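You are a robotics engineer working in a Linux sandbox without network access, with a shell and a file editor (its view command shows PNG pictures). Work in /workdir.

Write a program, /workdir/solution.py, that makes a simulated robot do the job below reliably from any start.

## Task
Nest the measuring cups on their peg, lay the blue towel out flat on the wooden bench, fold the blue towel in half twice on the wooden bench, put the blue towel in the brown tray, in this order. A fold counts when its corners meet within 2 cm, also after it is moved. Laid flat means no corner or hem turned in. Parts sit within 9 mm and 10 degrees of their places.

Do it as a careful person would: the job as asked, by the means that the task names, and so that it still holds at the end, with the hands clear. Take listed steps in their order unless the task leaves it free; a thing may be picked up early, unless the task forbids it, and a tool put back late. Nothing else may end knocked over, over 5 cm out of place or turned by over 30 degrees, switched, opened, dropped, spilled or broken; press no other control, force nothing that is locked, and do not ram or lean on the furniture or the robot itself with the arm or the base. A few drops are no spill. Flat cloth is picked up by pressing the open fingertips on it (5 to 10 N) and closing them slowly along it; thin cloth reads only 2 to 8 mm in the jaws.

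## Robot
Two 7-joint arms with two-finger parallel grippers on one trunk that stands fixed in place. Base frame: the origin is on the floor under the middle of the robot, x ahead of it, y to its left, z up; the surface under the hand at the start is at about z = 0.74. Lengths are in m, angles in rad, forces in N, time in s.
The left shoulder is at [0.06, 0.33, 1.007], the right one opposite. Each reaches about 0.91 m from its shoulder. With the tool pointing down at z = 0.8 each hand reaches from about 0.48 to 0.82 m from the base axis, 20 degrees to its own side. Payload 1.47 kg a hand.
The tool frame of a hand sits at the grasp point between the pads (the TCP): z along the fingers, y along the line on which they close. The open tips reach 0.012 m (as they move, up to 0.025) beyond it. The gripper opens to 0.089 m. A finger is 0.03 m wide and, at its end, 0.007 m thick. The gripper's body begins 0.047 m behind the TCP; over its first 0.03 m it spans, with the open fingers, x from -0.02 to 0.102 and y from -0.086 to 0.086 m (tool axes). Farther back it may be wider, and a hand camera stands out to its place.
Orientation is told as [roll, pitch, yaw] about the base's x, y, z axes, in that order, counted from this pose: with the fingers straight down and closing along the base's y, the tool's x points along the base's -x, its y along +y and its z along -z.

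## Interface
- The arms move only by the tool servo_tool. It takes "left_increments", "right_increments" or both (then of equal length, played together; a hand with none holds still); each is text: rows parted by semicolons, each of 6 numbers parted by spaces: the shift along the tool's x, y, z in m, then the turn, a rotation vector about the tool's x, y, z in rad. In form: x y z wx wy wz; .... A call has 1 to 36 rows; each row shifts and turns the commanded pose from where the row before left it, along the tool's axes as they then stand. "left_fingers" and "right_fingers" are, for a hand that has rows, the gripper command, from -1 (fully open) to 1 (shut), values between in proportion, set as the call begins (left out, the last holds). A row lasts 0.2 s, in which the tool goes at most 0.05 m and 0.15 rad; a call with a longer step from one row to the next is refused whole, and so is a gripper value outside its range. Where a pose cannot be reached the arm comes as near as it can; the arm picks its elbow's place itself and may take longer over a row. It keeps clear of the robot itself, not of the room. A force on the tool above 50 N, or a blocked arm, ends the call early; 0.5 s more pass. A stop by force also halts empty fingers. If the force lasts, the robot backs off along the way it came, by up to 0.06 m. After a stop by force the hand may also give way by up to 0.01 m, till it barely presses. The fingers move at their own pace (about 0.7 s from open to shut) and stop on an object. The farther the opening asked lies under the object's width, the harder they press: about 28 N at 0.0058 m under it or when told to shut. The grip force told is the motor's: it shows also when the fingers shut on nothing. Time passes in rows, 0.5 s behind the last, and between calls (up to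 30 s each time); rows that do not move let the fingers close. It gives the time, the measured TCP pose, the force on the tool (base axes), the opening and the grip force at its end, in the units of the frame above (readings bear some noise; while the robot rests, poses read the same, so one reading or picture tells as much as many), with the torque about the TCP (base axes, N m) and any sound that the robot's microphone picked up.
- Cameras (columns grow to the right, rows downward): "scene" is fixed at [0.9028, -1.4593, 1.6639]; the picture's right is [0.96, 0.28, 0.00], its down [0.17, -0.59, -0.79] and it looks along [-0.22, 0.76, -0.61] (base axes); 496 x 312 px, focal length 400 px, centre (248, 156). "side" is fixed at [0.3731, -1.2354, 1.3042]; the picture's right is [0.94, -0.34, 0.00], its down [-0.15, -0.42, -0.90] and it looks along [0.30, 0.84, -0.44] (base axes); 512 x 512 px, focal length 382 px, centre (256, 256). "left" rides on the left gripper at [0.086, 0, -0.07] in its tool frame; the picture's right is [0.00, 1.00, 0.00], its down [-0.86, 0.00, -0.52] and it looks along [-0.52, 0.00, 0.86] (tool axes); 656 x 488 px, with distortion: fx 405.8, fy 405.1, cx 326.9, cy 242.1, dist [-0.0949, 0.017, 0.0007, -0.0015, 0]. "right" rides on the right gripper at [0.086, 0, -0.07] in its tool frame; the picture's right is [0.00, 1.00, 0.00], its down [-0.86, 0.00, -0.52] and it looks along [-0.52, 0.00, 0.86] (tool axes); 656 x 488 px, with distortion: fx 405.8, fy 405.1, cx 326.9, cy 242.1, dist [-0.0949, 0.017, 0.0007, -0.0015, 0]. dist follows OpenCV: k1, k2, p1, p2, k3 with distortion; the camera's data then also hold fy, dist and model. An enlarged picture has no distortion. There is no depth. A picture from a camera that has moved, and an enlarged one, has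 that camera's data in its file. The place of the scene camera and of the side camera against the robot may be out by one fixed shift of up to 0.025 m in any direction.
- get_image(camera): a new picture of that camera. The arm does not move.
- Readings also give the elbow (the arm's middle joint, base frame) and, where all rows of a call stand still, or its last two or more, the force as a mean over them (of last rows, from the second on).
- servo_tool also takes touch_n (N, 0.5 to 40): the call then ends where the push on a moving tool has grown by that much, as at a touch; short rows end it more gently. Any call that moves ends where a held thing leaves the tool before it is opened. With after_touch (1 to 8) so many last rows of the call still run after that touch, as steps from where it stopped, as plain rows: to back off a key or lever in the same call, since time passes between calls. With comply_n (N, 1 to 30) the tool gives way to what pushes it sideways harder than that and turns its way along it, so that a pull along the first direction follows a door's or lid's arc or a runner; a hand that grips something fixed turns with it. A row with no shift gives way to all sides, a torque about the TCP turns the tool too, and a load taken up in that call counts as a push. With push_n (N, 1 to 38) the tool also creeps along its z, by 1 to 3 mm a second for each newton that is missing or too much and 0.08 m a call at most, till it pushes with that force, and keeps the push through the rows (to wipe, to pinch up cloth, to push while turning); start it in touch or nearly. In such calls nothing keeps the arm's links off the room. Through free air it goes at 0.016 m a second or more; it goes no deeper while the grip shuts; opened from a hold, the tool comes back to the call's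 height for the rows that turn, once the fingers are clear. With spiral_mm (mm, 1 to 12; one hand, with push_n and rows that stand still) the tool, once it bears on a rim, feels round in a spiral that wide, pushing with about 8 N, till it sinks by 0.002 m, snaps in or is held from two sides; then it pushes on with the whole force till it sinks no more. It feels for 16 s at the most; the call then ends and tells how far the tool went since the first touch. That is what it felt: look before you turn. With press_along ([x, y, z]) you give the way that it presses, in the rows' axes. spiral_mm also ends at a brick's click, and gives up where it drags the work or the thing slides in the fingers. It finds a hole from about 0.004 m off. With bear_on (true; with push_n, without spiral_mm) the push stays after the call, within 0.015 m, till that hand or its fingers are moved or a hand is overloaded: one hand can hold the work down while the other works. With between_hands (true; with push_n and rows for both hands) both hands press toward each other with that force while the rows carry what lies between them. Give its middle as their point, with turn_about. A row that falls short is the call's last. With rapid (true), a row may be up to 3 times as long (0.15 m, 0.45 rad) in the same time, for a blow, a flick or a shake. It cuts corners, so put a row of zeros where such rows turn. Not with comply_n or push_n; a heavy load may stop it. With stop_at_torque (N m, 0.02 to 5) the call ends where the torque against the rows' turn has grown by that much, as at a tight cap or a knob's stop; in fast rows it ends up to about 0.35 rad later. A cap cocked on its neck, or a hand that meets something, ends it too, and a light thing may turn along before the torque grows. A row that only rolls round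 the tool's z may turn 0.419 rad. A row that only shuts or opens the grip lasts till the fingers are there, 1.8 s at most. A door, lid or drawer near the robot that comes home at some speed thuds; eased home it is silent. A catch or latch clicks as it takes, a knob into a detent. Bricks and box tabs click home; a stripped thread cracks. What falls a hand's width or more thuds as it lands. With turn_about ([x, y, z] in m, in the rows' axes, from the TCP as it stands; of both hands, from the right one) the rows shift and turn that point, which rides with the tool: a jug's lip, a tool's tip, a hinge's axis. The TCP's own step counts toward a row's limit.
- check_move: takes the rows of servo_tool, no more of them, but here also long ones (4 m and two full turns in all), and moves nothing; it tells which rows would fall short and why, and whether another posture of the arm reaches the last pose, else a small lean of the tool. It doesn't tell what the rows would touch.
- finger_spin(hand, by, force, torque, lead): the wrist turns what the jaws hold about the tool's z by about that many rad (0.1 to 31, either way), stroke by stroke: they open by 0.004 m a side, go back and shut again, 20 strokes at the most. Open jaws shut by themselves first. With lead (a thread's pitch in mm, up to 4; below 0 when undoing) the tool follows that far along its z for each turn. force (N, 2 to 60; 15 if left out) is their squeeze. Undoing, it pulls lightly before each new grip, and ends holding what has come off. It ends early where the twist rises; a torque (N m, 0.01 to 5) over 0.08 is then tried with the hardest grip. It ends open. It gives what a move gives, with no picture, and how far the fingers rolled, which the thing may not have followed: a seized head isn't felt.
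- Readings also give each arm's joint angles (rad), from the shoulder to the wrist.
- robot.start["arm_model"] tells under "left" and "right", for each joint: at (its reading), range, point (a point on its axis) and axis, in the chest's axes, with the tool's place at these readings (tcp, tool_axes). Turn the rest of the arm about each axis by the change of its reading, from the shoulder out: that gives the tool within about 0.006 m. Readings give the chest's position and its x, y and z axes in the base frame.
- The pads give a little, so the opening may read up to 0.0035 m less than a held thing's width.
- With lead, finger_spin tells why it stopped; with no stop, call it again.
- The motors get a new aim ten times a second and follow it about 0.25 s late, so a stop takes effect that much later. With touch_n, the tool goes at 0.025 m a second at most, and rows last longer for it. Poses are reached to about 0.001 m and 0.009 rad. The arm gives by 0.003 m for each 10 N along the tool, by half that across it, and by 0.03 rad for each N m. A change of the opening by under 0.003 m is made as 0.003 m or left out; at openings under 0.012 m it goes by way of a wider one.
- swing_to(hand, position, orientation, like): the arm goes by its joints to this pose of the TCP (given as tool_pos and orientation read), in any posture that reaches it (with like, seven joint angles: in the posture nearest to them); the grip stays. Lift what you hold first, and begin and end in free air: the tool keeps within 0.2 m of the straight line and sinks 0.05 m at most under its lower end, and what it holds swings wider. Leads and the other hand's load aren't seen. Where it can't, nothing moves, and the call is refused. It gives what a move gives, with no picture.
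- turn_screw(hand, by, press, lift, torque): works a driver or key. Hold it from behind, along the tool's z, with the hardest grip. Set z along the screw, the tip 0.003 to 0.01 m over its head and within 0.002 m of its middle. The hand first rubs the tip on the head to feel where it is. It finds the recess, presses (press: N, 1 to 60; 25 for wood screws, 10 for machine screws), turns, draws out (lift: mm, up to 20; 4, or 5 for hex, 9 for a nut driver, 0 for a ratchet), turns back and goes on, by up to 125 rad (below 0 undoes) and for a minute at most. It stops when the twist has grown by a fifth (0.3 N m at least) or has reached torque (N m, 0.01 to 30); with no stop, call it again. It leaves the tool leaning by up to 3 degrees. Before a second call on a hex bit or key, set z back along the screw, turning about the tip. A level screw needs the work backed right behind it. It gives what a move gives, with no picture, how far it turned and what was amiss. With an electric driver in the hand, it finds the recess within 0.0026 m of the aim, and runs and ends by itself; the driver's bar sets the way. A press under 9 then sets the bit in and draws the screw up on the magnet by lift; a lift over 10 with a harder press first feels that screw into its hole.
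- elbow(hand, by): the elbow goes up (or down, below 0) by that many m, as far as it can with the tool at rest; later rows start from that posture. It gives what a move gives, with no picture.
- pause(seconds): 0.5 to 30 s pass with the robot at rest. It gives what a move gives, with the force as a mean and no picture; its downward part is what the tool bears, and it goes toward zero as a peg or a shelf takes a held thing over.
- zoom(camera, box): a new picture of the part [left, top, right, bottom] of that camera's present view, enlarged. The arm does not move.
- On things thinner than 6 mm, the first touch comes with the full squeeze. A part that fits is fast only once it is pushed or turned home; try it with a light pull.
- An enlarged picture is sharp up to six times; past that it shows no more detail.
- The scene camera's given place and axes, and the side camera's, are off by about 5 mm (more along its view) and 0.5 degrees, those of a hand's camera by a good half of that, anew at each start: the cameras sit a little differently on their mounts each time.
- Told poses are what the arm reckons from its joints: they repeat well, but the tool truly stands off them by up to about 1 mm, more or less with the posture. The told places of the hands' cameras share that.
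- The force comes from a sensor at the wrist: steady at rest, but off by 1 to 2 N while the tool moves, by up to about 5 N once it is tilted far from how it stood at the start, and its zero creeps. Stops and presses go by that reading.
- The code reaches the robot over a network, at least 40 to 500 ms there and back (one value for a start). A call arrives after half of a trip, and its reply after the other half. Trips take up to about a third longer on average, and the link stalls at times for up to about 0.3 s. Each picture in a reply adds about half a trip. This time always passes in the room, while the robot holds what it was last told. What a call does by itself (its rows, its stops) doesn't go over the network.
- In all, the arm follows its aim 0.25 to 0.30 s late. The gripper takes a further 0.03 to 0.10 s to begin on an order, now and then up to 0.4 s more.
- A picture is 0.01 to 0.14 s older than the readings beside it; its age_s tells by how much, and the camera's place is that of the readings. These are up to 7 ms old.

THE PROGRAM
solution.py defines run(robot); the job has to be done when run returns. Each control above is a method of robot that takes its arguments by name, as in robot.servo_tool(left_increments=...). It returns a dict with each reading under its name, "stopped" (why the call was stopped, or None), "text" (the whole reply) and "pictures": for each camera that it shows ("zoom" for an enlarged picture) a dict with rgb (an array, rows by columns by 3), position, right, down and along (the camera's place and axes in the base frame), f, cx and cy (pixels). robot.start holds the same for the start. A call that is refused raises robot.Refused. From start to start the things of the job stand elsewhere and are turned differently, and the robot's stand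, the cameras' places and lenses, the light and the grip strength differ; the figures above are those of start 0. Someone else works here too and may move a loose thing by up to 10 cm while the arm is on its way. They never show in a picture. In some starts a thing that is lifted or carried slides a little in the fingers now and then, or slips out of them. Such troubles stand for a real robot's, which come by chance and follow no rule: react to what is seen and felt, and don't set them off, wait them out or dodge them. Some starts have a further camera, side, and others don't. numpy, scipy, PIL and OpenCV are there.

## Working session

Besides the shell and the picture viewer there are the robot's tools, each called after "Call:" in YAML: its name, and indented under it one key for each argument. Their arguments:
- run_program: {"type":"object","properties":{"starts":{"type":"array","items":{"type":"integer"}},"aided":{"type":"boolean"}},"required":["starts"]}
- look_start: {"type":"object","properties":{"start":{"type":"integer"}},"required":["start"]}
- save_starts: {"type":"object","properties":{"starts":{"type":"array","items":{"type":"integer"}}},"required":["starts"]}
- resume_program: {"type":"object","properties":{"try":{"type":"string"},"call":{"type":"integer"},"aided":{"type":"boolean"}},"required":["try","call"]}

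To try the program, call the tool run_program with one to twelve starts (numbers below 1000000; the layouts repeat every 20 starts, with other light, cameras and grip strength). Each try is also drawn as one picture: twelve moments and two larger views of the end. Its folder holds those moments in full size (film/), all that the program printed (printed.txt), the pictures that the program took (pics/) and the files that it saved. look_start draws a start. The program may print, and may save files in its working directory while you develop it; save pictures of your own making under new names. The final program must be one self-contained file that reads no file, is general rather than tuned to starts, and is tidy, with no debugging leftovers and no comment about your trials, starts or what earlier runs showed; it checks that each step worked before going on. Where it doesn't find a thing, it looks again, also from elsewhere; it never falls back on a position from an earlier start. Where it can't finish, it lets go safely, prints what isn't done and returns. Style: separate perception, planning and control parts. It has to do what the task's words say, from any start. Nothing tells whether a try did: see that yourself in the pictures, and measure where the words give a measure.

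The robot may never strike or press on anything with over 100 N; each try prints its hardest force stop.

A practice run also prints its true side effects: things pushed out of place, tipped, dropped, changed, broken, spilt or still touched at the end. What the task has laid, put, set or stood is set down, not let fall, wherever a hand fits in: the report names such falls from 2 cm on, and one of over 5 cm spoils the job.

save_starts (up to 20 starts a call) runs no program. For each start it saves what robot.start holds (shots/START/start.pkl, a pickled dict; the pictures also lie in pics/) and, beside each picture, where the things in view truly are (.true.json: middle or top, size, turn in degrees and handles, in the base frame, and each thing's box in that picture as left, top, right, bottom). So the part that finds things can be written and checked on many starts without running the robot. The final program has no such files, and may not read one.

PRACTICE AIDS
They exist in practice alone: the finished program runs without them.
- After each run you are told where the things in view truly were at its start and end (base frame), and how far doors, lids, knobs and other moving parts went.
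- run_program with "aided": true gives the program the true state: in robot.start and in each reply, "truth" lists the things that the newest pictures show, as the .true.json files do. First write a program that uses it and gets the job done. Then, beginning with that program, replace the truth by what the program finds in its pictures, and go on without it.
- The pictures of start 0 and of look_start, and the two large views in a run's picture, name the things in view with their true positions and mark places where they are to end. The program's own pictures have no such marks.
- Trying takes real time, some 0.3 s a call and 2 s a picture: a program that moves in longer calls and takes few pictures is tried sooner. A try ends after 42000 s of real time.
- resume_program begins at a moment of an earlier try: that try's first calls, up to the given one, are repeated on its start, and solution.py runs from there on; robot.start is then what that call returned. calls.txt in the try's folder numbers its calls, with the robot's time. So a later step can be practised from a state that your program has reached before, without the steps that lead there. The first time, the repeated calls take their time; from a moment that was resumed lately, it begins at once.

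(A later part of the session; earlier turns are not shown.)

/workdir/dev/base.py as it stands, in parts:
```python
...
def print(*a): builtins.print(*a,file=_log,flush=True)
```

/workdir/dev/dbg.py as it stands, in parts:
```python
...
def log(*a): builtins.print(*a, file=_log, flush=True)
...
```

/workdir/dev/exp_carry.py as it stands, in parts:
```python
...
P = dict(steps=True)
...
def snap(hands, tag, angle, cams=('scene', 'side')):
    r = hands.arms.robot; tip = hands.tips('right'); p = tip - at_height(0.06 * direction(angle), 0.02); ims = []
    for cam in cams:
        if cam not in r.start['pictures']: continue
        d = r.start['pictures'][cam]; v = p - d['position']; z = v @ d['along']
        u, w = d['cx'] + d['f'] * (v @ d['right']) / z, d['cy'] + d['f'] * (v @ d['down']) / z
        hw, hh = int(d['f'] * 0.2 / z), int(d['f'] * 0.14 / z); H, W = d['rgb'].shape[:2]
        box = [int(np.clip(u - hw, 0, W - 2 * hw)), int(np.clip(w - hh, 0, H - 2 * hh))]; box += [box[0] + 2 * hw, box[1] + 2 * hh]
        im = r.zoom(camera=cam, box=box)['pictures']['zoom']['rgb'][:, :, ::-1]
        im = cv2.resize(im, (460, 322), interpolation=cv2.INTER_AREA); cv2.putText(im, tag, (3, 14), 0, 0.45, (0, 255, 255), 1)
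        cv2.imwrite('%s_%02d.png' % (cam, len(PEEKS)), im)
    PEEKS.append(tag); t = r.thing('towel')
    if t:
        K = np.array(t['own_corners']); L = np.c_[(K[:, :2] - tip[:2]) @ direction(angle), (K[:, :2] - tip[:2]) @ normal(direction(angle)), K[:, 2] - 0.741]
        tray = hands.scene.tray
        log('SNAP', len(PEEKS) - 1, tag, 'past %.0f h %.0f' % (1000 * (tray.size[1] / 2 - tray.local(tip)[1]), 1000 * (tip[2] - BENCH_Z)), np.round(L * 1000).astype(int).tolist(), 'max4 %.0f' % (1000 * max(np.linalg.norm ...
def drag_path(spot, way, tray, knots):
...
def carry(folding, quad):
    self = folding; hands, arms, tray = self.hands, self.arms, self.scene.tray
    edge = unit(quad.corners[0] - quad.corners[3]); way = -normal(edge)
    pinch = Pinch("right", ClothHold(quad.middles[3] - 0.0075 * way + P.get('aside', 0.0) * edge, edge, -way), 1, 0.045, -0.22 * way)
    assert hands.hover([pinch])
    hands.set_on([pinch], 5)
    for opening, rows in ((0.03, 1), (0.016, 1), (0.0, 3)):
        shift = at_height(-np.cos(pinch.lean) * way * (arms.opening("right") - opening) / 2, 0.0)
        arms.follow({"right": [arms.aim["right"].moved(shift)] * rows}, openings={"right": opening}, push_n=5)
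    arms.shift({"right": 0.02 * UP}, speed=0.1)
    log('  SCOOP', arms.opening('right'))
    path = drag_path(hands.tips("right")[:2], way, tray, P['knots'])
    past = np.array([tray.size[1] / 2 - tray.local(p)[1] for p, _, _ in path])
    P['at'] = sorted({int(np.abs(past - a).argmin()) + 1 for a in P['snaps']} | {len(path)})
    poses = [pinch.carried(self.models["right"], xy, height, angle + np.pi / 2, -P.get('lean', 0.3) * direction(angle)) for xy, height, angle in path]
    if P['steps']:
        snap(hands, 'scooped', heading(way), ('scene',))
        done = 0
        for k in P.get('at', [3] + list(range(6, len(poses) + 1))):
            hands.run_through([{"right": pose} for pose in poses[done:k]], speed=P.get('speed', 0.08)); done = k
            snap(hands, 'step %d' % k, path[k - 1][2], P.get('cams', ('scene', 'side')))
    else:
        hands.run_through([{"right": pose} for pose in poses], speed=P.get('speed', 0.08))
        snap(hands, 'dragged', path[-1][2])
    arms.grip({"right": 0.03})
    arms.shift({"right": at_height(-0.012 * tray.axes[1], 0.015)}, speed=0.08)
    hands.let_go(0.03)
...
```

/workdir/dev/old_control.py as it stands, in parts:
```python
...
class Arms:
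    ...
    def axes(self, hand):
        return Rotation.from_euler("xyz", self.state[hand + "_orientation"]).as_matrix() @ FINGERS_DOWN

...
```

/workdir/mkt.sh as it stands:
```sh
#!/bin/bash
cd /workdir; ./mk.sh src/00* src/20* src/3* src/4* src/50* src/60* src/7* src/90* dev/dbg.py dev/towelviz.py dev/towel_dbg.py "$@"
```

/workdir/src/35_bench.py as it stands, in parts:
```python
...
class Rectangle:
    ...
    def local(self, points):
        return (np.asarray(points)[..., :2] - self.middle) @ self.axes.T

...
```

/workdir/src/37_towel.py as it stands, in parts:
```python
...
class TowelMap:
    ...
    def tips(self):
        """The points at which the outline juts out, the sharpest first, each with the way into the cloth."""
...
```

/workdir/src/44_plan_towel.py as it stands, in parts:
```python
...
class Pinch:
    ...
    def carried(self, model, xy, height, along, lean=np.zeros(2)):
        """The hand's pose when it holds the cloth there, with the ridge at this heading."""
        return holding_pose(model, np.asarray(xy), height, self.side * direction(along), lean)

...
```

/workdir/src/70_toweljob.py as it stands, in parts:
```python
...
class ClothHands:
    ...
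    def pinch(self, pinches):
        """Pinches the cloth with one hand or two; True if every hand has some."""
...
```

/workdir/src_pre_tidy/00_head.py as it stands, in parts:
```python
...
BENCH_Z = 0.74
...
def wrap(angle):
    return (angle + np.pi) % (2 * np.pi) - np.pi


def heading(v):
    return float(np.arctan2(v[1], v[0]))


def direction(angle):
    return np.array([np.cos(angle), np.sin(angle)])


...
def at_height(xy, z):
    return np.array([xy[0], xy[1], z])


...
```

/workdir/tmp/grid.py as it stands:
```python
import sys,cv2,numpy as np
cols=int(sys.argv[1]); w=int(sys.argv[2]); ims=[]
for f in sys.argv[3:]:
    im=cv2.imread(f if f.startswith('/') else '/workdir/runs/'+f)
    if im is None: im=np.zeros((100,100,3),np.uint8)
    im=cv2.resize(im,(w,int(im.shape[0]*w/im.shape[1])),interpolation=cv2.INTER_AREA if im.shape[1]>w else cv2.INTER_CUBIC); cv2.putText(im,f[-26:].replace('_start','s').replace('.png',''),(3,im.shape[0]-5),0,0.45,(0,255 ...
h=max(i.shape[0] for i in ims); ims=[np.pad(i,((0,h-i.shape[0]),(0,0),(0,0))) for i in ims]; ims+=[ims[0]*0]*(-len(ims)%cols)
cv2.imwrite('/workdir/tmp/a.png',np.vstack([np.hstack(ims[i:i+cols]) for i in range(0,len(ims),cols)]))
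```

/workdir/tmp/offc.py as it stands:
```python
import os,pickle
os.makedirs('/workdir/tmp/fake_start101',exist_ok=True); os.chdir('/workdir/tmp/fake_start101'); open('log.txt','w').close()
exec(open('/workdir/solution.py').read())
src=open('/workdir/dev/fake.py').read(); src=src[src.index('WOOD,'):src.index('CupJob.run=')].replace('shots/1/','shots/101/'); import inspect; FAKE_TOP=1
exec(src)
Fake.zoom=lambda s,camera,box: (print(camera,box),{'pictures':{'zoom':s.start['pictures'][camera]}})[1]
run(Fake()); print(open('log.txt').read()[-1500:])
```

```bash
cd /workdir; grep -h 'RESULT 3' runs/03[589]_start*/log.txt runs/041*/log.txt | awk 'NR%6==1' ; for r in 038 039 041 042 044 046; do python3 tmp/carry2.py $r 2>&1 | tail -1 | cut -c1-60; done; python3 tmp/carry2.py 041 042 044 046
```

```text
RESULT 3 -> 4 t=497
RESULT 3 -> 4 t=559
RESULT 3 -> 4 t=722 white short [7] tray 1.00
RESULT 3 -> 3 t=583 blue short [8] tray 0.00
ValueError: could not convert string to float: 't=497'
041_start59 A0 t= 623 side -1 sc 3.2 theta   7.2  end [-140.
042_start68 A1 t=2509 side -1 sc 5.5 theta   5.6  end [-149.
044_start77 A0 t= 572 side -1 sc 4.3 theta   5.7  end [-143.
046_start93 A0 t= 521 side +1 sc 5.2 theta   6.5  end [-139.
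044_start79 A0 t=1046 side +1 sc 4.8 theta  -5.4  end [-156.   89.] top moved [26. 18.] bottom moved [-3.  3.] max4 13 -> 34  trayang -0.31 dx 13
042_start71 A2 t=1622 side -1 sc 2.4 theta  -2.8  end [-165.   97.] top moved [-2. -2.] bottom moved [-2.  2.] max4 15 -> 14  trayang 0.37 dx 25
041_start52 A3 t=2221 side -1 sc 5.5 theta  -2.4  end [-158.  101.] top moved [-0. -0.] bottom moved [-3.  2.] max4 19 -> 16  trayang 0.13 dx 11
046_start89 A0 t= 683 side -1 sc 4.7 theta  -2.3  end [-155.   94.] top moved [ 2. -0.] bottom moved [-4.  2.] max4 11 ->  5  trayang 0.20 dx -1
042_start70 A2 t=2952 side -1 sc 4.4 theta  -2.2  end [-158.   99.] top moved [34. 21.] bottom moved [-5.  3.] max4  8 -> 42  trayang 0.19 dx 28
041_start55 A1 t=1380 side -1 sc 5.3 theta  -1.3  end [-157.  100.] top moved [-3. -2.] bottom moved [-2. -0.] max4 19 -> 17  trayang 0.19 dx -2
041_start53 A1 t= 722 side -1 sc 4.4 theta  -1.0  end [-154.   99.] top moved [-4. -2.] bottom moved [-1. -0.] max4 16 -> 12  trayang 0.08 dx -10
046_start98 A0 t= 534 side +1 sc 4.4 theta  -1.0  end [-156.  100.] top moved [4. 1.] bottom moved [-3.  5.] max4 18 -> 15  trayang 0.22 dx 30
044_start82 A1 t= 807 side +1 sc 4.4 theta  -0.8  end [-155.   99.] top moved [1. 2.] bottom moved [-4.  3.] max4 10 ->  8  trayang -0.07 dx 19
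042_start66 A1 t=2264 side -1 sc 4.4 theta  -0.4  end [-154.   99.] top moved [24. 13.] bottom moved [-6. -1.] max4 12 -> 36  trayang 0.04 dx 21
041_start60 A0 t= 509 side -1 sc 4.3 theta  -0.4  end [-156.  102.] top moved [-0. -1.] bottom moved [-4.  1.] max4 10 ->  5  trayang 0.18 dx 14
042_start69 A1 t=1781 side -1 sc 4.4 theta  -0.2  end [-151.   99.] top moved [2. 3.] bottom moved [-6.  2.] max4 16 -> 10  trayang 0.20 dx 4
046_start92 A0 t= 505 side +1 sc 4.8 theta  -0.2  end [-155.  103.] top moved [ 3. -1.] bottom moved [-6. -2.] max4 19 -> 11  trayang 0.13 dx 15
042_start73 A1 t=1244 side -1 sc 4.7 theta   0.2  end [-153.  105.] top moved [-5. -3.] bottom moved [-2. -0.] max4 12 ->  7  trayang 0.08 dx -9
042_start70 A3 t=3432 side -1 sc 4.4 theta   0.2  end [-159.  100.] top moved [-0.  2.] bottom moved [-2. -2.] max4 11 -> 10  trayang 0.19 dx 26
042_start70 A1 t=2308 side -1 sc 3.7 theta   0.3  end [-155.  106.] top moved [31.  4.] bottom moved [-4.  5.] max4 11 -> 35  trayang 0.19 dx 26
044_start85 A0 t= 732 side +1 sc 4.4 theta   0.6  end [-155.  104.] top moved [-1. -1.] bottom moved [-4. -1.] max4 12 ->  8  trayang -0.03 dx -16
044_start84 A0 t= 580 side +1 sc 3.6 theta   0.7  end [-155.  102.] top moved [ 1. -1.] bottom moved [-52.  53.] max4 81 -> 15  trayang 0.17 dx -7
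042_start75 A3 t=2460 side -1 sc 4.3 theta   0.7  end [-149.  101.] top moved [2. 1.] bottom moved [-8. -2.] max4 12 ->  6  trayang 0.19 dx -4
044_start87 A0 t= 517 side +1 sc 4.4 theta   0.7  end [-154.  103.] top moved [-1.  0.] bottom moved [-59.  68.] max4 97 -> 11  trayang -0.02 dx 31
046_start91 A0 t= 598 side +1 sc 4.3 theta   1.3  end [-149.  113.] top moved [ 2. -2.] bottom moved [-5.  4.] max4 15 -> 10  trayang 0.36 dx 30
041_start58 A1 t= 958 side -1 sc 6.0 theta   1.3  end [-155.  105.] top moved [ 1. -1.] bottom moved [-7. -0.] max4 12 ->  5  trayang 0.22 dx 27
042_start74 A3 t=3310 side -1 sc 4.9 theta   1.4  end [-146.  106.] top moved [ 7. 14.] bottom moved [-10.  -5.] max4 26 -> 16  trayang 0.35 dx 26
042_start65 A1 t=3191 side -1 sc 4.5 theta   1.6  end [-152.  107.] top moved [1. 0.] bottom moved [-3.  3.] max4 10 ->  7  trayang -0.06 dx -13
046_start95 A0 t= 581 side -1 sc 4.7 theta   1.7  end [-149.  104.] top moved [ 3. -1.] bottom moved [-7. -2.] max4 13 ->  7  trayang 0.20 dx -1
042_start72 A3 t=3248 side -1 sc 4.4 theta   1.7  end [-152.  105.] top moved [ 3. 15.] bottom moved [-4. -5.] max4 52 -> 35  trayang 0.13 dx 14
046_start90 A0 t= 570 side +1 sc 4.3 theta   1.9  end [-151.  107.] top moved [1. 1.] bottom moved [-9. -1.] max4 14 -> 10  trayang 0.19 dx 18
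041_start63 A0 t= 847 side -1 sc 5.6 theta   2.5  end [-151.  105.] top moved [-7. -7.] bottom moved [-1. -2.] max4 23 -> 18  trayang -0.33 dx -15
046_start99 A0 t= 682 side -1 sc 4.8 theta   2.5  end [-148.  113.] top moved [ 2. -1.] bottom moved [-3.  7.] max4 13 ->  6  trayang -0.31 dx 13
042_start66 A0 t=1421 side -1 sc 2.8 theta   2.8  end [-156.  112.] top moved [66. -2.] bottom moved [-4.  3.] max4 14 -> 75  trayang 0.04 dx 20
041_start54 A1 t=2200 side -1 sc 6.4 theta   3.0  end [-141.  102.] top moved [12.  7.] bottom moved [-5. -1.] max4 32 -> 30  trayang 0.44 dx 21
041_start56 A2 t=1384 side -1 sc 4.1 theta   3.4  end [-150.  109.] top moved [ 5. -2.] bottom moved [-5. -3.] max4 20 -> 22  trayang -0.19 dx 7
041_start59 A2 t=1528 side -1 sc 4.4 theta   3.5  end [-147.  112.] top moved [ 3. -2.] bottom moved [-2.  4.] max4 14 -> 11  trayang -0.31 dx 11
041_start61 A0 t= 603 side -1 sc 5.2 theta   3.9  end [-150.  116.] top moved [-2. -2.] bottom moved [-3.  1.] max4 12 ->  9  trayang -0.23 dx 2
042_start66 A4 t=4993 side -1 sc 4.4 theta   4.0  end [-144.  111.] top moved [22. -1.] bottom moved [-3.  6.] max4 16 -> 28  trayang 0.04 dx 20
046_start94 A0 t= 465 side +1 sc 3.6 theta   4.2  end [-150.  113.] top moved [-0. -1.] bottom moved [-5.  2.] max4 11 ->  6  trayang 0.45 dx 16
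044_start76 A0 t= 607 side -1 sc 4.9 theta   4.5  end [-136.  108.] top moved [-2.  1.] bottom moved [-9.  2.] max4 19 -> 22  trayang -0.20 dx 13
042_start72 A4 t=3799 side -1 sc 4.4 theta   4.9  end [-142.   98.] top moved [-3. -2.] bottom moved [-45.  25.] max4 58 -> 25  trayang 0.13 dx 13
044_start81 A1 t= 963 side -1 sc 4.4 theta   4.9  end [-147.  112.] top moved [0. 2.] bottom moved [-6.  2.] max4 16 -> 11  trayang -0.23 dx 2
044_start83 A0 t=1182 side -1 sc 6.1 theta   4.9  end [-146.  114.] top moved [ 1. -3.] bottom moved [-5.  5.] max4 17 -> 13  trayang -0.31 dx -11
044_start78 A0 t= 476 side +1 sc 5.3 theta   5.1  end [-145.  110.] top moved [-6. -3.] bottom moved [-44.  18.] max4 89 -> 45  trayang 0.22 dx 30
044_start86 A0 t= 822 side +1 sc 4.7 theta   5.3  end [-138.  117.] top moved [-1.  1.] bottom moved [-10.   4.] max4 19 -> 16  trayang 0.04 dx 28
042_start68 A1 t=2509 side -1 sc 5.5 theta   5.6  end [-149.  111.] top moved [ 0. -3.] bottom moved [-7.  0.] max4 17 -> 14  trayang -0.08 dx 4
044_start77 A0 t= 572 side -1 sc 4.3 theta   5.7  end [-143.  120.] top moved [ 0. -2.] bottom moved [-3.  3.] max4 12 ->  8  trayang -0.29 dx 22
046_start97 A0 t= 689 side -1 sc 6.0 theta   5.7  end [-139.  123.] top moved [14.  8.] bottom moved [-7.  0.] max4 16 -> 14  trayang -0.29 dx 23
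041_start57 A0 t= 604 side -1 sc 5.6 theta   6.0  end [-144.  115.] top moved [-1. -1.] bottom moved [-44.  17.] max4 51 -> 13  trayang -0.29 dx 21
046_start93 A0 t= 521 side +1 sc 5.2 theta   6.5  end [-139.  122.] top moved [8. 6.] bottom moved [-3.  2.] max4 11 ->  6  trayang 0.08 dx -11
041_start59 A0 t= 623 side -1 sc 3.2 theta   7.2  end [-140.  120.] top moved [25.  2.] bottom moved [3. 7.] max4 10 -> 31  trayang -0.31 dx 16
```

```bash
cd /workdir; python3 - <<'E'
s=open('dev/exp_carry.py').read()
s=s.replace('''    path = drag_path(hands.tips("right")[:2], way, tray, P['knots'])
    past = np.array([tray.size[1] / 2 - tray.local(p)[1] for p, _, _ in path])
    P['at'] = sorted({int(np.abs(past - a).argmin()) + 1 for a in P['snaps']} | {len(path)})
    poses = [pinch.carried(self.models["right"], xy, height, angle + np.pi / 2, -P.get('lean', 0.3) * direction(angle)) for xy, height, angle in path]
''','''    if P.get('hang'):
        spot, into = hands.tips("right")[:2], -tray.axes[1]
        path = [(spot - back * way, height, heading(way)) for back, height in P['rise']]; n1 = len(path)
        at = lambda past: tray.middle + (past - tray.size[1] / 2) * into
        phases = np.linspace(0.0, 2 * np.pi, 21)[1:]; a = path[-1][0]
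        path += [(a + share * (at(P['hang'][0][0]) - a), path[-1][1], heading(way) + share * wrap(heading(into) - heading(way))) for share in (phases - np.sin(phases)) / (2 * np.pi)]; n2 = len(path)
        path += [(at(past), height, heading(into)) for past, height in P['hang']]
        P['at'] = [n1 - 1, n1, n2] + list(range(n2 + 1, len(path) + 1))
    else:
        path = drag_path(hands.tips("right")[:2], way, tray, P['knots'])
        past = np.array([tray.size[1] / 2 - tray.local(p)[1] for p, _, _ in path])
        P['at'] = sorted({int(np.abs(past - a).argmin()) + 1 for a in P['snaps']} | {len(path)})
    poses = [pinch.carried(self.models["right"], xy, height, angle + np.pi / 2, -P.get('lean', 0.3) * direction(angle)) for xy, height, angle in path]
''')
s=s.replace("p = tip - at_height(0.06 * direction(angle), 0.02)","p = tip - at_height(0.04 * direction(angle), 0.45 * (tip[2] - BENCH_Z))")
open('dev/exp_carry.py','w').write(s)
E
cat > dev/params.py <<'E'
P.update(rise=[(0.02, 0.07), (0.06, 0.125), (0.11, 0.17), (0.12, 0.24)], hang=[(0.035, 0.2), (0.06, 0.16), (0.11, 0.115), (0.155, 0.065), (0.186, 0.024)])
E
./mkt.sh dev/exp_carry.py; python3 tmp/offc.py | tail -3 | cut -c1-200
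```

```text
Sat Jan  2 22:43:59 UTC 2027
LOOK 2 call 46 t=46 held [] area 0.651 open None  None
  QUAD sides [0.163 0.356 0.72  0.374] gaps [  1.   2. 121. 180.] len [293 344 394 417 420 420 420 419 420 420] wid [184 225 272 249 238 234 244 260 287 233]
```

Call:
resume_program:
  try: "047_start101"
  call: 330
  aided: true

```text
start 101: the program ran to its end; ended at 763 s after 41 calls; force stops 0; side effects: none; picture: runs/052_start101/film.png
truly, at the start (base frame, m): teal measuring cup middle [0.376, 0.245, 0.784], turned -93.0 degrees; yellow measuring cup middle [0.342, 0.414, 0.774], turned -36.0 degrees; pink measuring cup middle [0.528, 0.246, 0.772], turned -163.0 degrees; orange measuring cup middle [0.742, 0.291, 0.76], turned 142.0 degrees; white measuring cup middle [0.556, 0.413, 0.772], turned -145.0 degrees; blue towel middle [0.448, -0.02, 0.759], its own corners [[0.518, -0.128, 0.741], [0.47, 0.037, 0.741], [0.515, 0.026, 0.761], [0.332, -0.106, 0.742]], 29% lying open; wooden bench top [0.665, -0.06, 0.74], turned -90.0 degrees; linen tray top [0.459, -0.418, 0.746], turned -103.0 degrees; cup board middle [0.476, 0.299, 0.746], turned -93.0 degrees; brown tray middle [0.459, -0.418, 0.757], turned -103.0 degrees
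truly, at the end (base frame, m): teal measuring cup middle [0.376, 0.245, 0.784], turned -93.0 degrees; yellow measuring cup middle [0.371, 0.245, 0.777], turned -93.0 degrees; pink measuring cup middle [0.368, 0.245, 0.782], turned -93.0 degrees; orange measuring cup middle [0.365, 0.244, 0.787], turned -93.0 degrees; white measuring cup middle [0.362, 0.245, 0.792], turned -93.0 degrees; blue towel middle [0.452, -0.368, 0.764], its own corners [[0.508, -0.369, 0.747], [0.392, -0.235, 0.747], [0.4, -0.226, 0.767], [0.479, -0.407, 0.747]], 28% lying open; wooden bench top [0.665, -0.06, 0.74], turned -90.0 degrees; linen tray top [0.458, -0.422, 0.746], turned -103.0 degrees; cup board middle [0.476, 0.299, 0.746], turned -93.0 degrees
```

```bash
cd /workdir; R=$(ls runs | tail -1); grep -vE '^#' runs/$R/log.txt | cut -c1-250; python3 tmp/grid.py 4 400 $(cd runs; ls $R/scene_0[1-9].png $R/side_*.png)
```

```text
PARAMS {'steps': True, 'rise': [(0.02, 0.07), (0.06, 0.125), (0.11, 0.17), (0.12, 0.24)], 'hang': [(0.035, 0.2), (0.06, 0.16), (0.11, 0.115), (0.155, 0.065), (0.186, 0.024)]}
LOOK 1 call 2 t=713 held [] area 0.287 open 0.29  [[0.391, 0.078, 0.742], [0.387, 0.071, 0.742], [0.396, 0.099, 0.746], [0.445, 0.11, 0.75]]
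  QUAD sides [0.194 0.252 0.178 0.227] gaps [ 7. 11. 29.  4.] len [184 192 190 189 186 184 184 182 181 157] wid [228 229 233 236 242 246 250 242 242 212]
ERR start pairs [4. 7. 0.] [49. 11.  4.] max4 70 flat4 70 top 0.762 [[-14, -11, 1], [-18, -19, 1], [-9, 10, 5], [40, 21, 9]]
  SCOOP 0.0019
SNAP 0 scooped past -303 h 18 [[-163, 80, 2], [-168, 72, 1], [-162, 101, 5], [-113, 117, 9]] max4 71
SNAP 1 step 3 past -284 h 169 [[-16, 86, 10], [-56, 73, 0], [-47, 98, 8], [76, 5, 19]] max4 156
SNAP 2 step 4 past -283 h 239 [[-24, 72, 76], [-64, 10, 0], [-79, 30, 10], [55, 23, 78]] max4 150
SNAP 3 step 24 past 35 h 239 [[4, 43, 67], [-111, -107, 5], [-129, -106, 20], [44, 17, 72]] max4 218
SNAP 4 step 25 past 35 h 199 [[3, 45, 27], [-111, -107, 2], [-129, -107, 17], [45, 19, 32]] max4 215
SNAP 5 step 26 past 60 h 160 [[-30, 34, 6], [-137, -106, 1], [-154, -108, 16], [23, 19, 6]] max4 218
SNAP 6 step 27 past 110 h 115 [[-84, 13, 6], [-186, -107, 1], [-203, -108, 16], [-30, 15, 6]] max4 212
SNAP 7 step 28 past 155 h 65 [[-116, 20, 6], [-231, -105, 8], [-245, -103, 26], [-74, 19, 6]] max4 211
SNAP 8 step 29 past 186 h 25 [[-136, 36, 6], [-238, -108, 7], [-250, -102, 27], [-92, 19, 6]] max4 199
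LOOK 2 call 41 t=763 held [] area 0.295 open 0.28  [[0.508, -0.369, 0.747], [0.392, -0.235, 0.747], [0.4, -0.226, 0.767], [0.479, -0.407, 0.747]]
  QUAD sides [0.263 0.346 0.174 0.183] gaps [ 6. 81. 13. 17.] len [186 204 204 217 216 212 207 194 183 167] wid [216 249 266 283 301 308 302 288 234 217]
ERR tray pairs [ 116. -134.    0.] [  79. -181.  -20.] max4 198 flat4 197 top 0.798 [[63, -60, 6], [-53, 74, 6], [-45, 83, 26], [34, -98, 6]]
```

View /workdir/tmp/a.png

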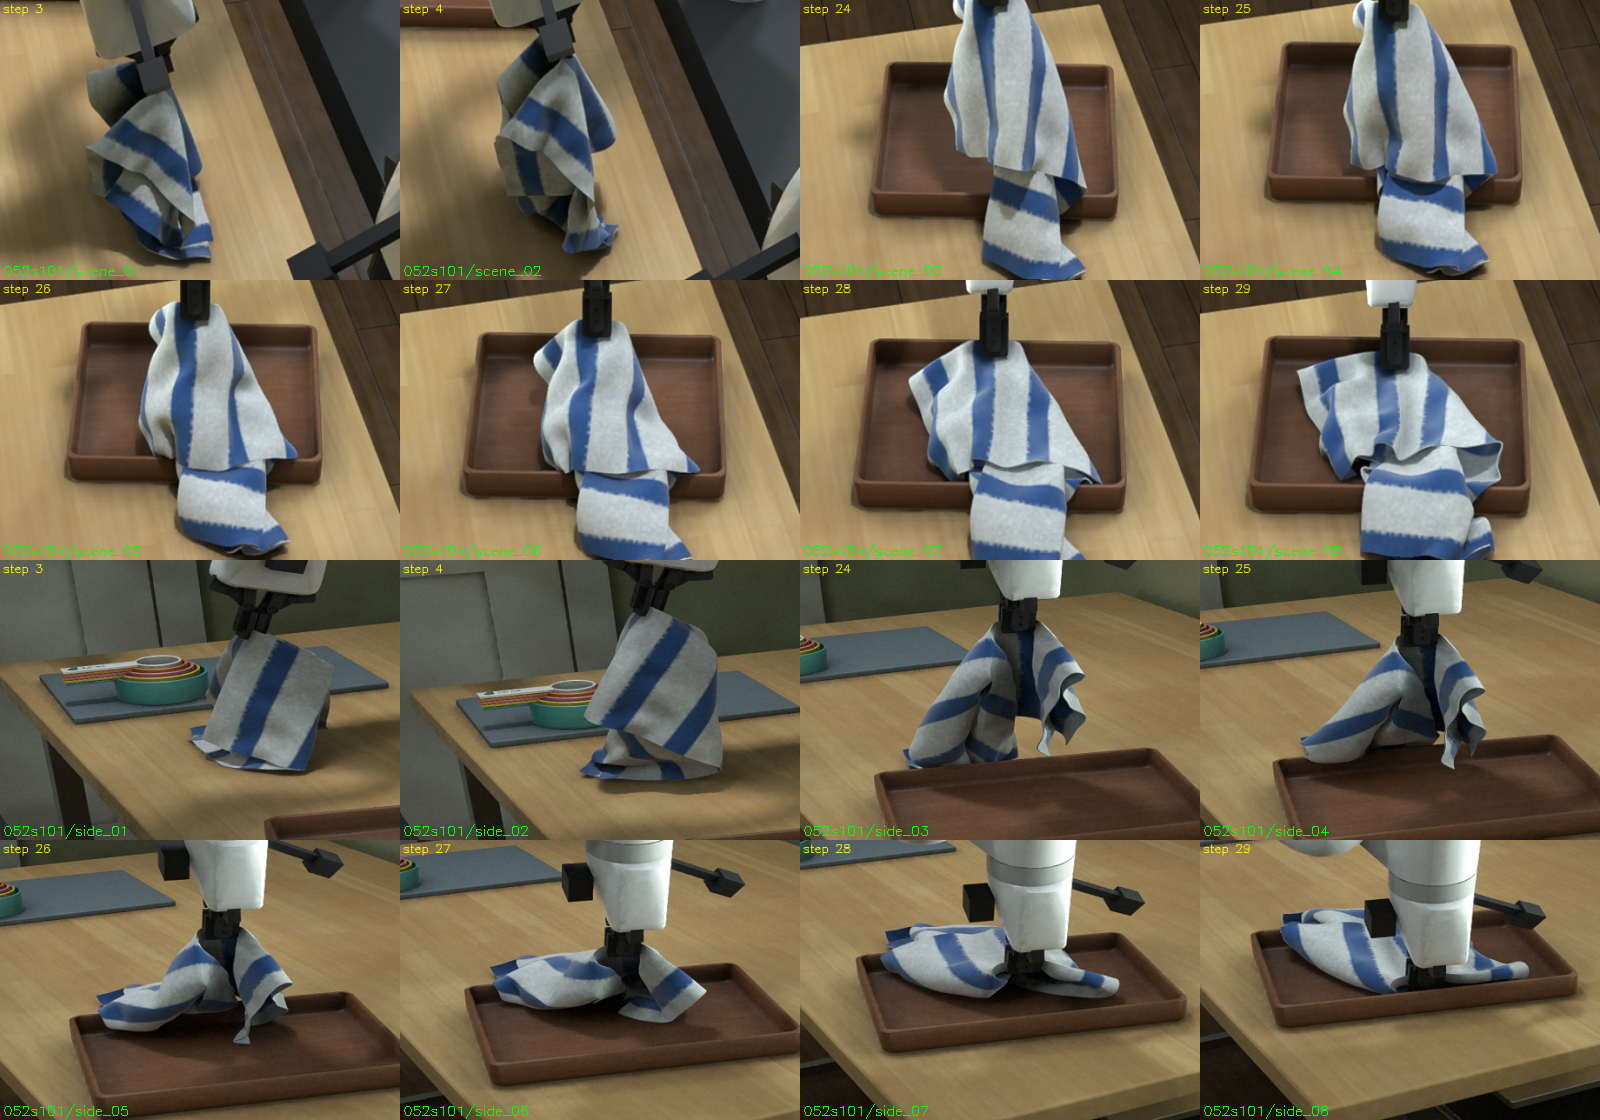

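```bash
cd /workdir; cat > tmp/inner.py <<'E'
import sys,glob,re,numpy as np,ast
for d in sorted(sum((glob.glob(f'runs/{r}_start*') for r in sys.argv[1:]),[])):
    L=[l for l in open(d+'/log.txt') if not l.startswith('#')]
    cur=None;f1=None;att=0
    for l in L:
        if l.startswith('ATTEMPT'): att=int(l.split()[1])
        if l.startswith('  CURLS'): cur=re.findall(r'q(\d) #(\d) side (\d+) top (\d+) true (\[[^\]]*\])',l)
        if l.startswith('LOOK') and '[[' in l: last=np.array(ast.literal_eval(l[l.rindex('[['):].strip()))
        if l.startswith('RESULT 1'): f1=last; hem=l.split()[5]
        if l.startswith('RESULT 2') and cur:
            outer=[0,3] if hem=='white' else [1,2]; inner=[k for k in range(4) if k not in outer]; mate={0:1,1:0,2:3,3:2}
            K=last; med=np.median(K,0); top=max(outer,key=lambda k:K[k,2]); bot=[k for k in outer if k!=top][0]
            m4=1000*max(np.linalg.norm(a-b) for a in K for b in K)
            if m4>150: continue
            dev=lambda k:1000*np.linalg.norm((K[k]-med)[:2])
            C={int(c[1]):c for c in cur}
            print('%s A%d ->%s max4 %3.0f | top %2.0f bot %2.0f | '%(d[5:].replace('_start','s'),att,l.split()[3],m4,dev(top),dev(bot))+' | '.join('inner curl %2s true %-13s f1 %2.0f f2 %2.0f z %2.0f'%(C[k][2],C[k][4],1000*np.linalg.norm(f1[k]-f1[mate[k]]),dev(k),1000*(K[k,2]-0.741)) for k in (mate[top],mate[bot]) if k in C), '<<<' if max(dev(k) for k in inner)>13 else '')
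E
python3 tmp/inner.py 041 042 044 046
```

```text
041s52 A3 ->3 max4  19 | top  4 bot  9 | inner curl  2 true [3, 2, 0]     f1  5 f2  4 z  5 | inner curl  2 true [3, 1, 0]     f1  2 f2 11 z  0 
041s53 A1 ->3 max4  16 | top  5 bot  7 | inner curl  8 true [4, 4, 4]     f1  5 f2  5 z  3 | inner curl 13 true [4, 6, 13]    f1  4 f2  8 z  2 
041s54 A0 ->0 max4  61 | top  9 bot 40 | inner curl 18 true [17, 23, 0]   f1 23 f2  9 z 16 | inner curl  0 true [0, -4, 1]    f1 16 f2 22 z  3 <<<
041s54 A1 ->3 max4  32 | top  4 bot  3 | inner curl 14 true [3, 10, 12]   f1  5 f2 27 z  4 | inner curl  1 true [1, -1, 0]    f1  4 f2  5 z  2 <<<
041s55 A0 ->0 max4  25 | top 11 bot  4 | inner curl  6 true [2, 4, 4]     f1 20 f2  6 z  4 | inner curl  6 true [2, 6, 0]     f1  7 f2  4 z  0 
041s55 A1 ->3 max4  19 | top  5 bot  4 | inner curl  7 true [0, 7, 3]     f1 14 f2  5 z  4 | inner curl 10 true [-3, 10, 1]   f1  9 f2  8 z  0 
041s56 A0 ->0 max4  26 | top 12 bot  7 | inner curl  4 true [4, 1, 0]     f1 12 f2  5 z  9 | inner curl  8 true [4, 2, 7]     f1  4 f2  1 z  9 
041s56 A1 ->0 max4  53 | top  3 bot  9 | inner curl  2 true [1, 1, 1]     f1 10 f2 49 z  0 | inner curl 12 true [6, 6, 9]     f1  6 f2  1 z 13 <<<
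041s56 A2 ->3 max4  20 | top  7 bot 10 | inner curl  3 true [0, 3, 3]     f1 13 f2  7 z  4 | inner curl 13 true [7, 4, 12]    f1  6 f2  6 z  2 
041s57 A0 ->3 max4  51 | top  4 bot 47 | inner curl  8 true [-1, 6, 9]    f1  5 f2  5 z  1 | inner curl  3 true [3, -2, 2]    f1  5 f2  3 z  0 
041s58 A1 ->3 max4  12 | top  1 bot  9 | inner curl  9 true [4, 3, 9]     f1  4 f2  3 z  1 | inner curl  4 true [1, 2, 0]     f1  5 f2  1 z  1 
041s59 A0 ->3 max4  12 | top  3 bot  7 | inner curl  9 true [2, 5, 8]     f1  3 f2  3 z  2 | inner curl  3 true [-4, 1, 3]    f1  6 f2  1 z  1 
041s59 A1 ->0 max4  56 | top 29 bot 15 | inner curl  0 true [-1, 0, 0]    f1 15 f2 21 z  5 | inner curl  4 true [1, 3, 0]     f1  3 f2 25 z  0 <<<
041s59 A2 ->3 max4  14 | top  4 bot  7 | inner curl  4 true [1, 0, 8]     f1  6 f2  2 z  3 | inner curl  7 true [-3, 5, 6]    f1  5 f2  2 z  2 
041s60 A0 ->3 max4  10 | top  4 bot  6 | inner curl  5 true [-1, 4, 4]    f1  2 f2  4 z  3 | inner curl  4 true [3, 1, 0]     f1  5 f2  2 z  2 
041s61 A0 ->3 max4  12 | top  5 bot  5 | inner curl  5 true [2, 4, 0]     f1  5 f2  5 z  4 | inner curl  5 true [3, -1, 0]    f1  4 f2  6 z  0 
041s62 A1 ->0 max4  14 | top  7 bot  8 | inner curl  2 true [-3, 2, 1]    f1  5 f2  4 z  3 | inner curl  1 true [-2, 0, 5]    f1  8 f2  3 z  2 
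041s63 A0 ->3 max4  23 | top  6 bot 10 | inner curl  0 true [-1, -3, 0]   f1  5 f2  6 z  6 | inner curl 10 true [2, 7, 8]     f1  4 f2 15 z  6 <<<
042s64 A1 ->0 max4  43 | top  8 bot  4 | inner curl  5 true [2, 3, 8]     f1 14 f2  4 z  0 | inner curl  3 true [-3, 2, 3]    f1 19 f2 34 z  4 <<<
042s65 A0 ->3 max4  17 | top  8 bot  5 | inner curl  5 true [3, 4, 0]     f1  6 f2  6 z 14 | inner curl  1 true [0, 0, 0]     f1  5 f2  4 z  0 
042s65 A1 ->3 max4  10 | top  2 bot  7 | inner curl  4 true [1, 4, 0]     f1  2 f2  3 z  6 | inner curl  5 true [1, 3, 0]     f1  4 f2  1 z  2 
042s66 A0 ->3 max4  14 | top  6 bot  9 | inner curl  8 true [2, 5, 6]     f1  2 f2  4 z  2 | inner curl  0 true [-3, -1, 1]   f1  6 f2  4 z  0 
042s66 A1 ->3 max4  12 | top  5 bot  6 | inner curl 10 true [1, 6, 12]    f1  4 f2  3 z  1 | inner curl  1 true [-2, 2, 0]    f1  5 f2  5 z  0 
042s66 A2 ->0 max4  31 | top 18 bot  6 | inner curl  4 true [2, 3, 0]     f1 21 f2  7 z  1 | inner curl  4 true [3, 1, 0]     f1  4 f2  5 z  0 
042s66 A3 ->0 max4  20 | top 11 bot 13 | inner curl  4 true [2, 2, 1]     f1  6 f2  3 z  5 | inner curl 13 true [6, 7, 14]    f1  6 f2  3 z  2 
042s66 A4 ->3 max4  16 | top  4 bot 10 | inner curl  4 true [2, 4, 0]     f1  5 f2  4 z 10 | inner curl  0 true [-1, -2, 0]   f1  7 f2  3 z  0 
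042s66 A5 ->0 max4  34 | top 26 bot  7 | inner curl  4 true [3, 2, 0]     f1  6 f2  3 z 12 | inner curl  9 true [7, 3, 8]     f1  7 f2  3 z  8 
042s67 A0 ->0 max4  27 | top 17 bot  6 | inner curl  1 true [1, 2, 0]     f1  9 f2  8 z  6 | inner curl  6 true [2, 2, 3]     f1  5 f2  6 z  4 
042s67 A1 ->0 max4  20 | top 14 bot  5 | inner curl  3 true [2, 1, 0]     f1 12 f2  6 z  7 | inner curl  6 true [5, 1, 0]     f1  5 f2  5 z  0 
042s68 A0 ->0 max4  21 | top 11 bot 10 | inner curl  2 true [1, 1, 0]     f1  5 f2 10 z  5 | inner curl  8 true [3, 3, 7]     f1  4 f2 11 z  4 
042s68 A1 ->3 max4  17 | top  8 bot 10 | inner curl  5 true [5, 1, 0]     f1  2 f2  5 z  9 | inner curl  4 true [3, 2, 0]     f1 20 f2  5 z  0 
042s69 A0 ->0 max4  12 | top  5 bot  4 | inner curl  0 true [-1, -3, 0]   f1  4 f2  7 z  5 | inner curl  7 true [1, 5, 0]     f1  2 f2  4 z  1 
042s69 A1 ->3 max4  16 | top  1 bot  8 | inner curl  0 true [1, -4, 0]    f1  7 f2  1 z  9 | inner curl  6 true [3, 2, 0]     f1  6 f2  5 z  2 
042s70 A0 ->0 max4  19 | top 13 bot  6 | inner curl 13 true [6, 11, 5]    f1  3 f2  6 z  6 | inner curl  7 true [6, -3, 12]   f1  2 f2  7 z  1 
042s70 A1 ->3 max4  11 | top  1 bot  7 | inner curl 11 true [5, 10, 0]    f1  5 f2  3 z  6 | inner curl  2 true [2, -2, 4]    f1  7 f2  3 z  1 
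042s70 A2 ->3 max4   8 | top  1 bot  5 | inner curl  5 true [2, 5, 0]     f1  5 f2  2 z  3 | inner curl  2 true [2, -3, 2]    f1  6 f2  3 z  2 
042s70 A3 ->3 max4  11 | top  5 bot  4 | inner curl  7 true [4, 5, 1]     f1  6 f2  7 z  3 | inner curl 10 true [8, -2, 16]   f1  2 f2  4 z  2 
042s71 A2 ->3 max4  15 | top  9 bot  3 | inner curl  5 true [2, 3, 2]     f1  9 f2  6 z  3 | inner curl  1 true [1, 1, 0]     f1  3 f2  3 z  2 
042s72 A0 ->0 max4  25 | top 19 bot  5 | inner curl  5 true [4, 1, 0]     f1  4 f2  6 z  9 | inner curl  6 true [3, 4, 0]     f1  3 f2  5 z  0 
042s72 A1 ->0 max4  35 | top 32 bot  3 | inner curl  3 true [0, 2, 0]     f1 10 f2  4 z  4 | inner curl  5 true [0, 4, 2]     f1  3 f2  3 z  2 
042s72 A2 ->0 max4  26 | top 22 bot  7 | inner curl  4 true [4, 1, 0]     f1  6 f2  7 z  5 | inner curl  5 true [2, 3, 0]     f1  5 f2  9 z  0 
042s72 A3 ->3 max4  52 | top 43 bot 10 | inner curl  2 true [2, 0, 0]     f1  9 f2  6 z 14 | inner curl  4 true [2, 1, 0]     f1  2 f2  8 z  0 
042s72 A4 ->3 max4  58 | top 14 bot 45 | inner curl 13 true [6, 6, 12]    f1  9 f2 13 z  2 | inner curl  6 true [1, 3, 3]     f1 26 f2 14 z  2 <<<
042s73 A0 ->0 max4  25 | top 12 bot 10 | inner curl  0 true [-4, 1, 0]    f1  5 f2 14 z  3 | inner curl  5 true [0, 2, 5]     f1  7 f2 10 z  2 <<<
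042s73 A1 ->3 max4  12 | top  5 bot  4 | inner curl  1 true [2, -1, 4]    f1  8 f2  7 z  2 | inner curl 10 true [1, 4, 11]    f1  6 f2  4 z  0 
042s74 A0 ->0 max4  22 | top 10 bot 10 | inner curl  6 true [1, 6, 3]     f1  4 f2  9 z 11 | inner curl 14 true [9, 8, 15]    f1 11 f2 10 z  8 
042s74 A2 ->0 max4  21 | top 17 bot  7 | inner curl  3 true [1, 3, 0]     f1  3 f2  3 z  9 | inner curl  2 true [3, -1, 0]    f1  5 f2  3 z  2 
042s74 A3 ->3 max4  26 | top 13 bot 12 | inner curl  6 true [4, 4, 0]     f1  3 f2  2 z 13 | inner curl  2 true [2, 0, 1]     f1  2 f2  2 z  1 
042s75 A0 ->0 max4  25 | top 16 bot  7 | inner curl  0 true [-4, -4, 0]   f1  8 f2  7 z 14 | inner curl  9 true [1, 7, 9]     f1  5 f2  9 z 10 
042s75 A1 ->0 max4  15 | top  5 bot  6 | inner curl  1 true [1, -3, 3]    f1 17 f2  5 z  1 | inner curl  9 true [3, 9, 0]     f1  6 f2  6 z  0 
042s75 A2 ->0 max4  17 | top  9 bot  6 | inner curl  0 true [-3, -5, 0]   f1 11 f2  6 z  1 | inner curl  8 true [3, 8, 0]     f1  6 f2  4 z  0 
042s75 A3 ->3 max4  12 | top  1 bot  9 | inner curl  1 true [1, -4, 0]    f1  2 f2  2 z  4 | inner curl  7 true [3, 6, 2]     f1  9 f2  4 z  2 
044s76 A0 ->3 max4  19 | top  2 bot  4 | inner curl 11 true [3, 8, 15]    f1  6 f2 12 z  3 | inner curl  3 true [-4, 1, 2]    f1  4 f2  7 z  0 
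044s77 A0 ->3 max4  12 | top  3 bot  5 | inner curl  3 true [-1, 4, 0]    f1 11 f2  3 z  3 | inner curl  3 true [2, 1, 0]     f1 10 f2  3 z  2 
044s78 A0 ->3 max4  89 | top  5 bot 81 | inner curl  0 true [2, 0, 0]     f1  4 f2  4 z  2 | inner curl  3 true [-1, 3, 0]    f1  5 f2 14 z  0 <<<
044s79 A0 ->3 max4  13 | top  2 bot  7 | inner curl  7 true [1, 6, 0]     f1  6 f2  3 z  7 | inner curl  0 true [-1, -1, 0]   f1 13 f2  3 z  2 
044s81 A0 ->0 max4  23 | top  7 bot  4 | inner curl  4 true [-2, 3, 1]    f1  3 f2  4 z  3 | inner curl  0 true [1, -3, 0]    f1  7 f2 18 z  0 <<<
044s81 A1 ->3 max4  16 | top  3 bot 12 | inner curl  1 true [0, -1, 3]    f1  3 f2  5 z  1 | inner curl  6 true [-2, 6, 2]    f1 14 f2  4 z  0 
044s82 A1 ->3 max4  10 | top  2 bot  7 | inner curl  4 true [1, 1, 0]     f1  3 f2  2 z  3 | inner curl  4 true [-3, 1, 4]    f1  4 f2  4 z  2 
044s83 A0 ->3 max4  17 | top 10 bot  8 | inner curl  7 true [2, 7, 0]     f1  6 f2  2 z  5 | inner curl  1 true [0, 1, 0]     f1 14 f2  9 z  0 
044s84 A0 ->3 max4  81 | top  8 bot 77 | inner curl 10 true [6, 5, 5]     f1  5 f2  4 z  5 | inner curl  2 true [0, 0, 1]     f1  5 f2  7 z  0 
044s85 A0 ->3 max4  12 | top  3 bot  7 | inner curl  6 true [0, 4, 5]     f1  3 f2  5 z  5 | inner curl  3 true [2, 1, 0]     f1  5 f2  3 z  1 
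044s86 A0 ->3 max4  19 | top  4 bot 12 | inner curl  4 true [2, 1, 0]     f1  3 f2  1 z  3 | inner curl  0 true [-3, 1, 0]    f1  5 f2 15 z  0 <<<
044s87 A0 ->3 max4  97 | top  5 bot 92 | inner curl  8 true [2, 9, 0]     f1  6 f2  3 z  5 | inner curl  0 true [-3, -3, 0]   f1 10 f2  8 z  0 
046s89 A0 ->3 max4  11 | top  1 bot  7 | inner curl  0 true [-2, -2, 0]   f1  3 f2  3 z  5 | inner curl  5 true [-3, 3, 0]    f1  4 f2  1 z  2 
046s90 A0 ->3 max4  14 | top  1 bot  9 | inner curl  8 true [3, 5, 4]     f1  2 f2  4 z  8 | inner curl  0 true [0, -1, 0]    f1  4 f2  2 z  2 
046s91 A0 ->3 max4  15 | top  1 bot 13 | inner curl  6 true [0, 3, 0]     f1  3 f2  1 z  4 | inner curl  0 true [-5, 0, 0]    f1  2 f2  3 z  0 
046s92 A0 ->3 max4  19 | top  4 bot 12 | inner curl  6 true [3, 4, 0]     f1  6 f2  9 z  1 | inner curl  2 true [2, -2, 0]    f1  7 f2  1 z  0 
046s93 A0 ->3 max4  11 | top  4 bot  5 | inner curl  6 true [0, 3, 4]     f1  5 f2  2 z  6 | inner curl  0 true [-1, -1, 2]   f1  5 f2  6 z  3 
046s94 A0 ->3 max4  11 | top  2 bot  7 | inner curl 11 true [8, 3, 10]    f1  4 f2  6 z  2 | inner curl  5 true [2, 4, 0]     f1  5 f2  4 z  1 
046s95 A0 ->3 max4  13 | top  3 bot 12 | inner curl  6 true [2, 2, 8]     f1  4 f2  2 z  1 | inner curl  9 true [2, 3, 0]     f1  6 f2  1 z  0 
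046s96 A0 ->0 max4  26 | top  5 bot  3 | inner curl  3 true [2, 1, 0]     f1  2 f2  4 z  3 | inner curl  2 true [0, 3, 1]     f1  3 f2 23 z  2 <<<
046s97 A0 ->3 max4  16 | top  8 bot 11 | inner curl 11 true [1, 4, 13]    f1  4 f2  2 z  3 | inner curl  6 true [0, 2, 7]     f1  6 f2  4 z  2 
046s98 A0 ->3 max4  18 | top  3 bot 11 | inner curl  6 true [7, -4, 7]    f1  4 f2  6 z  2 | inner curl  4 true [1, 5, 0]     f1  6 f2  8 z  2 
046s99 A0 ->3 max4  13 | top  4 bot  8 | inner curl  6 true [3, 4, 6]     f1  3 f2  2 z  3 | inner curl  1 true [0, 2, 1]     f1  2 f2  2 z  1 
```

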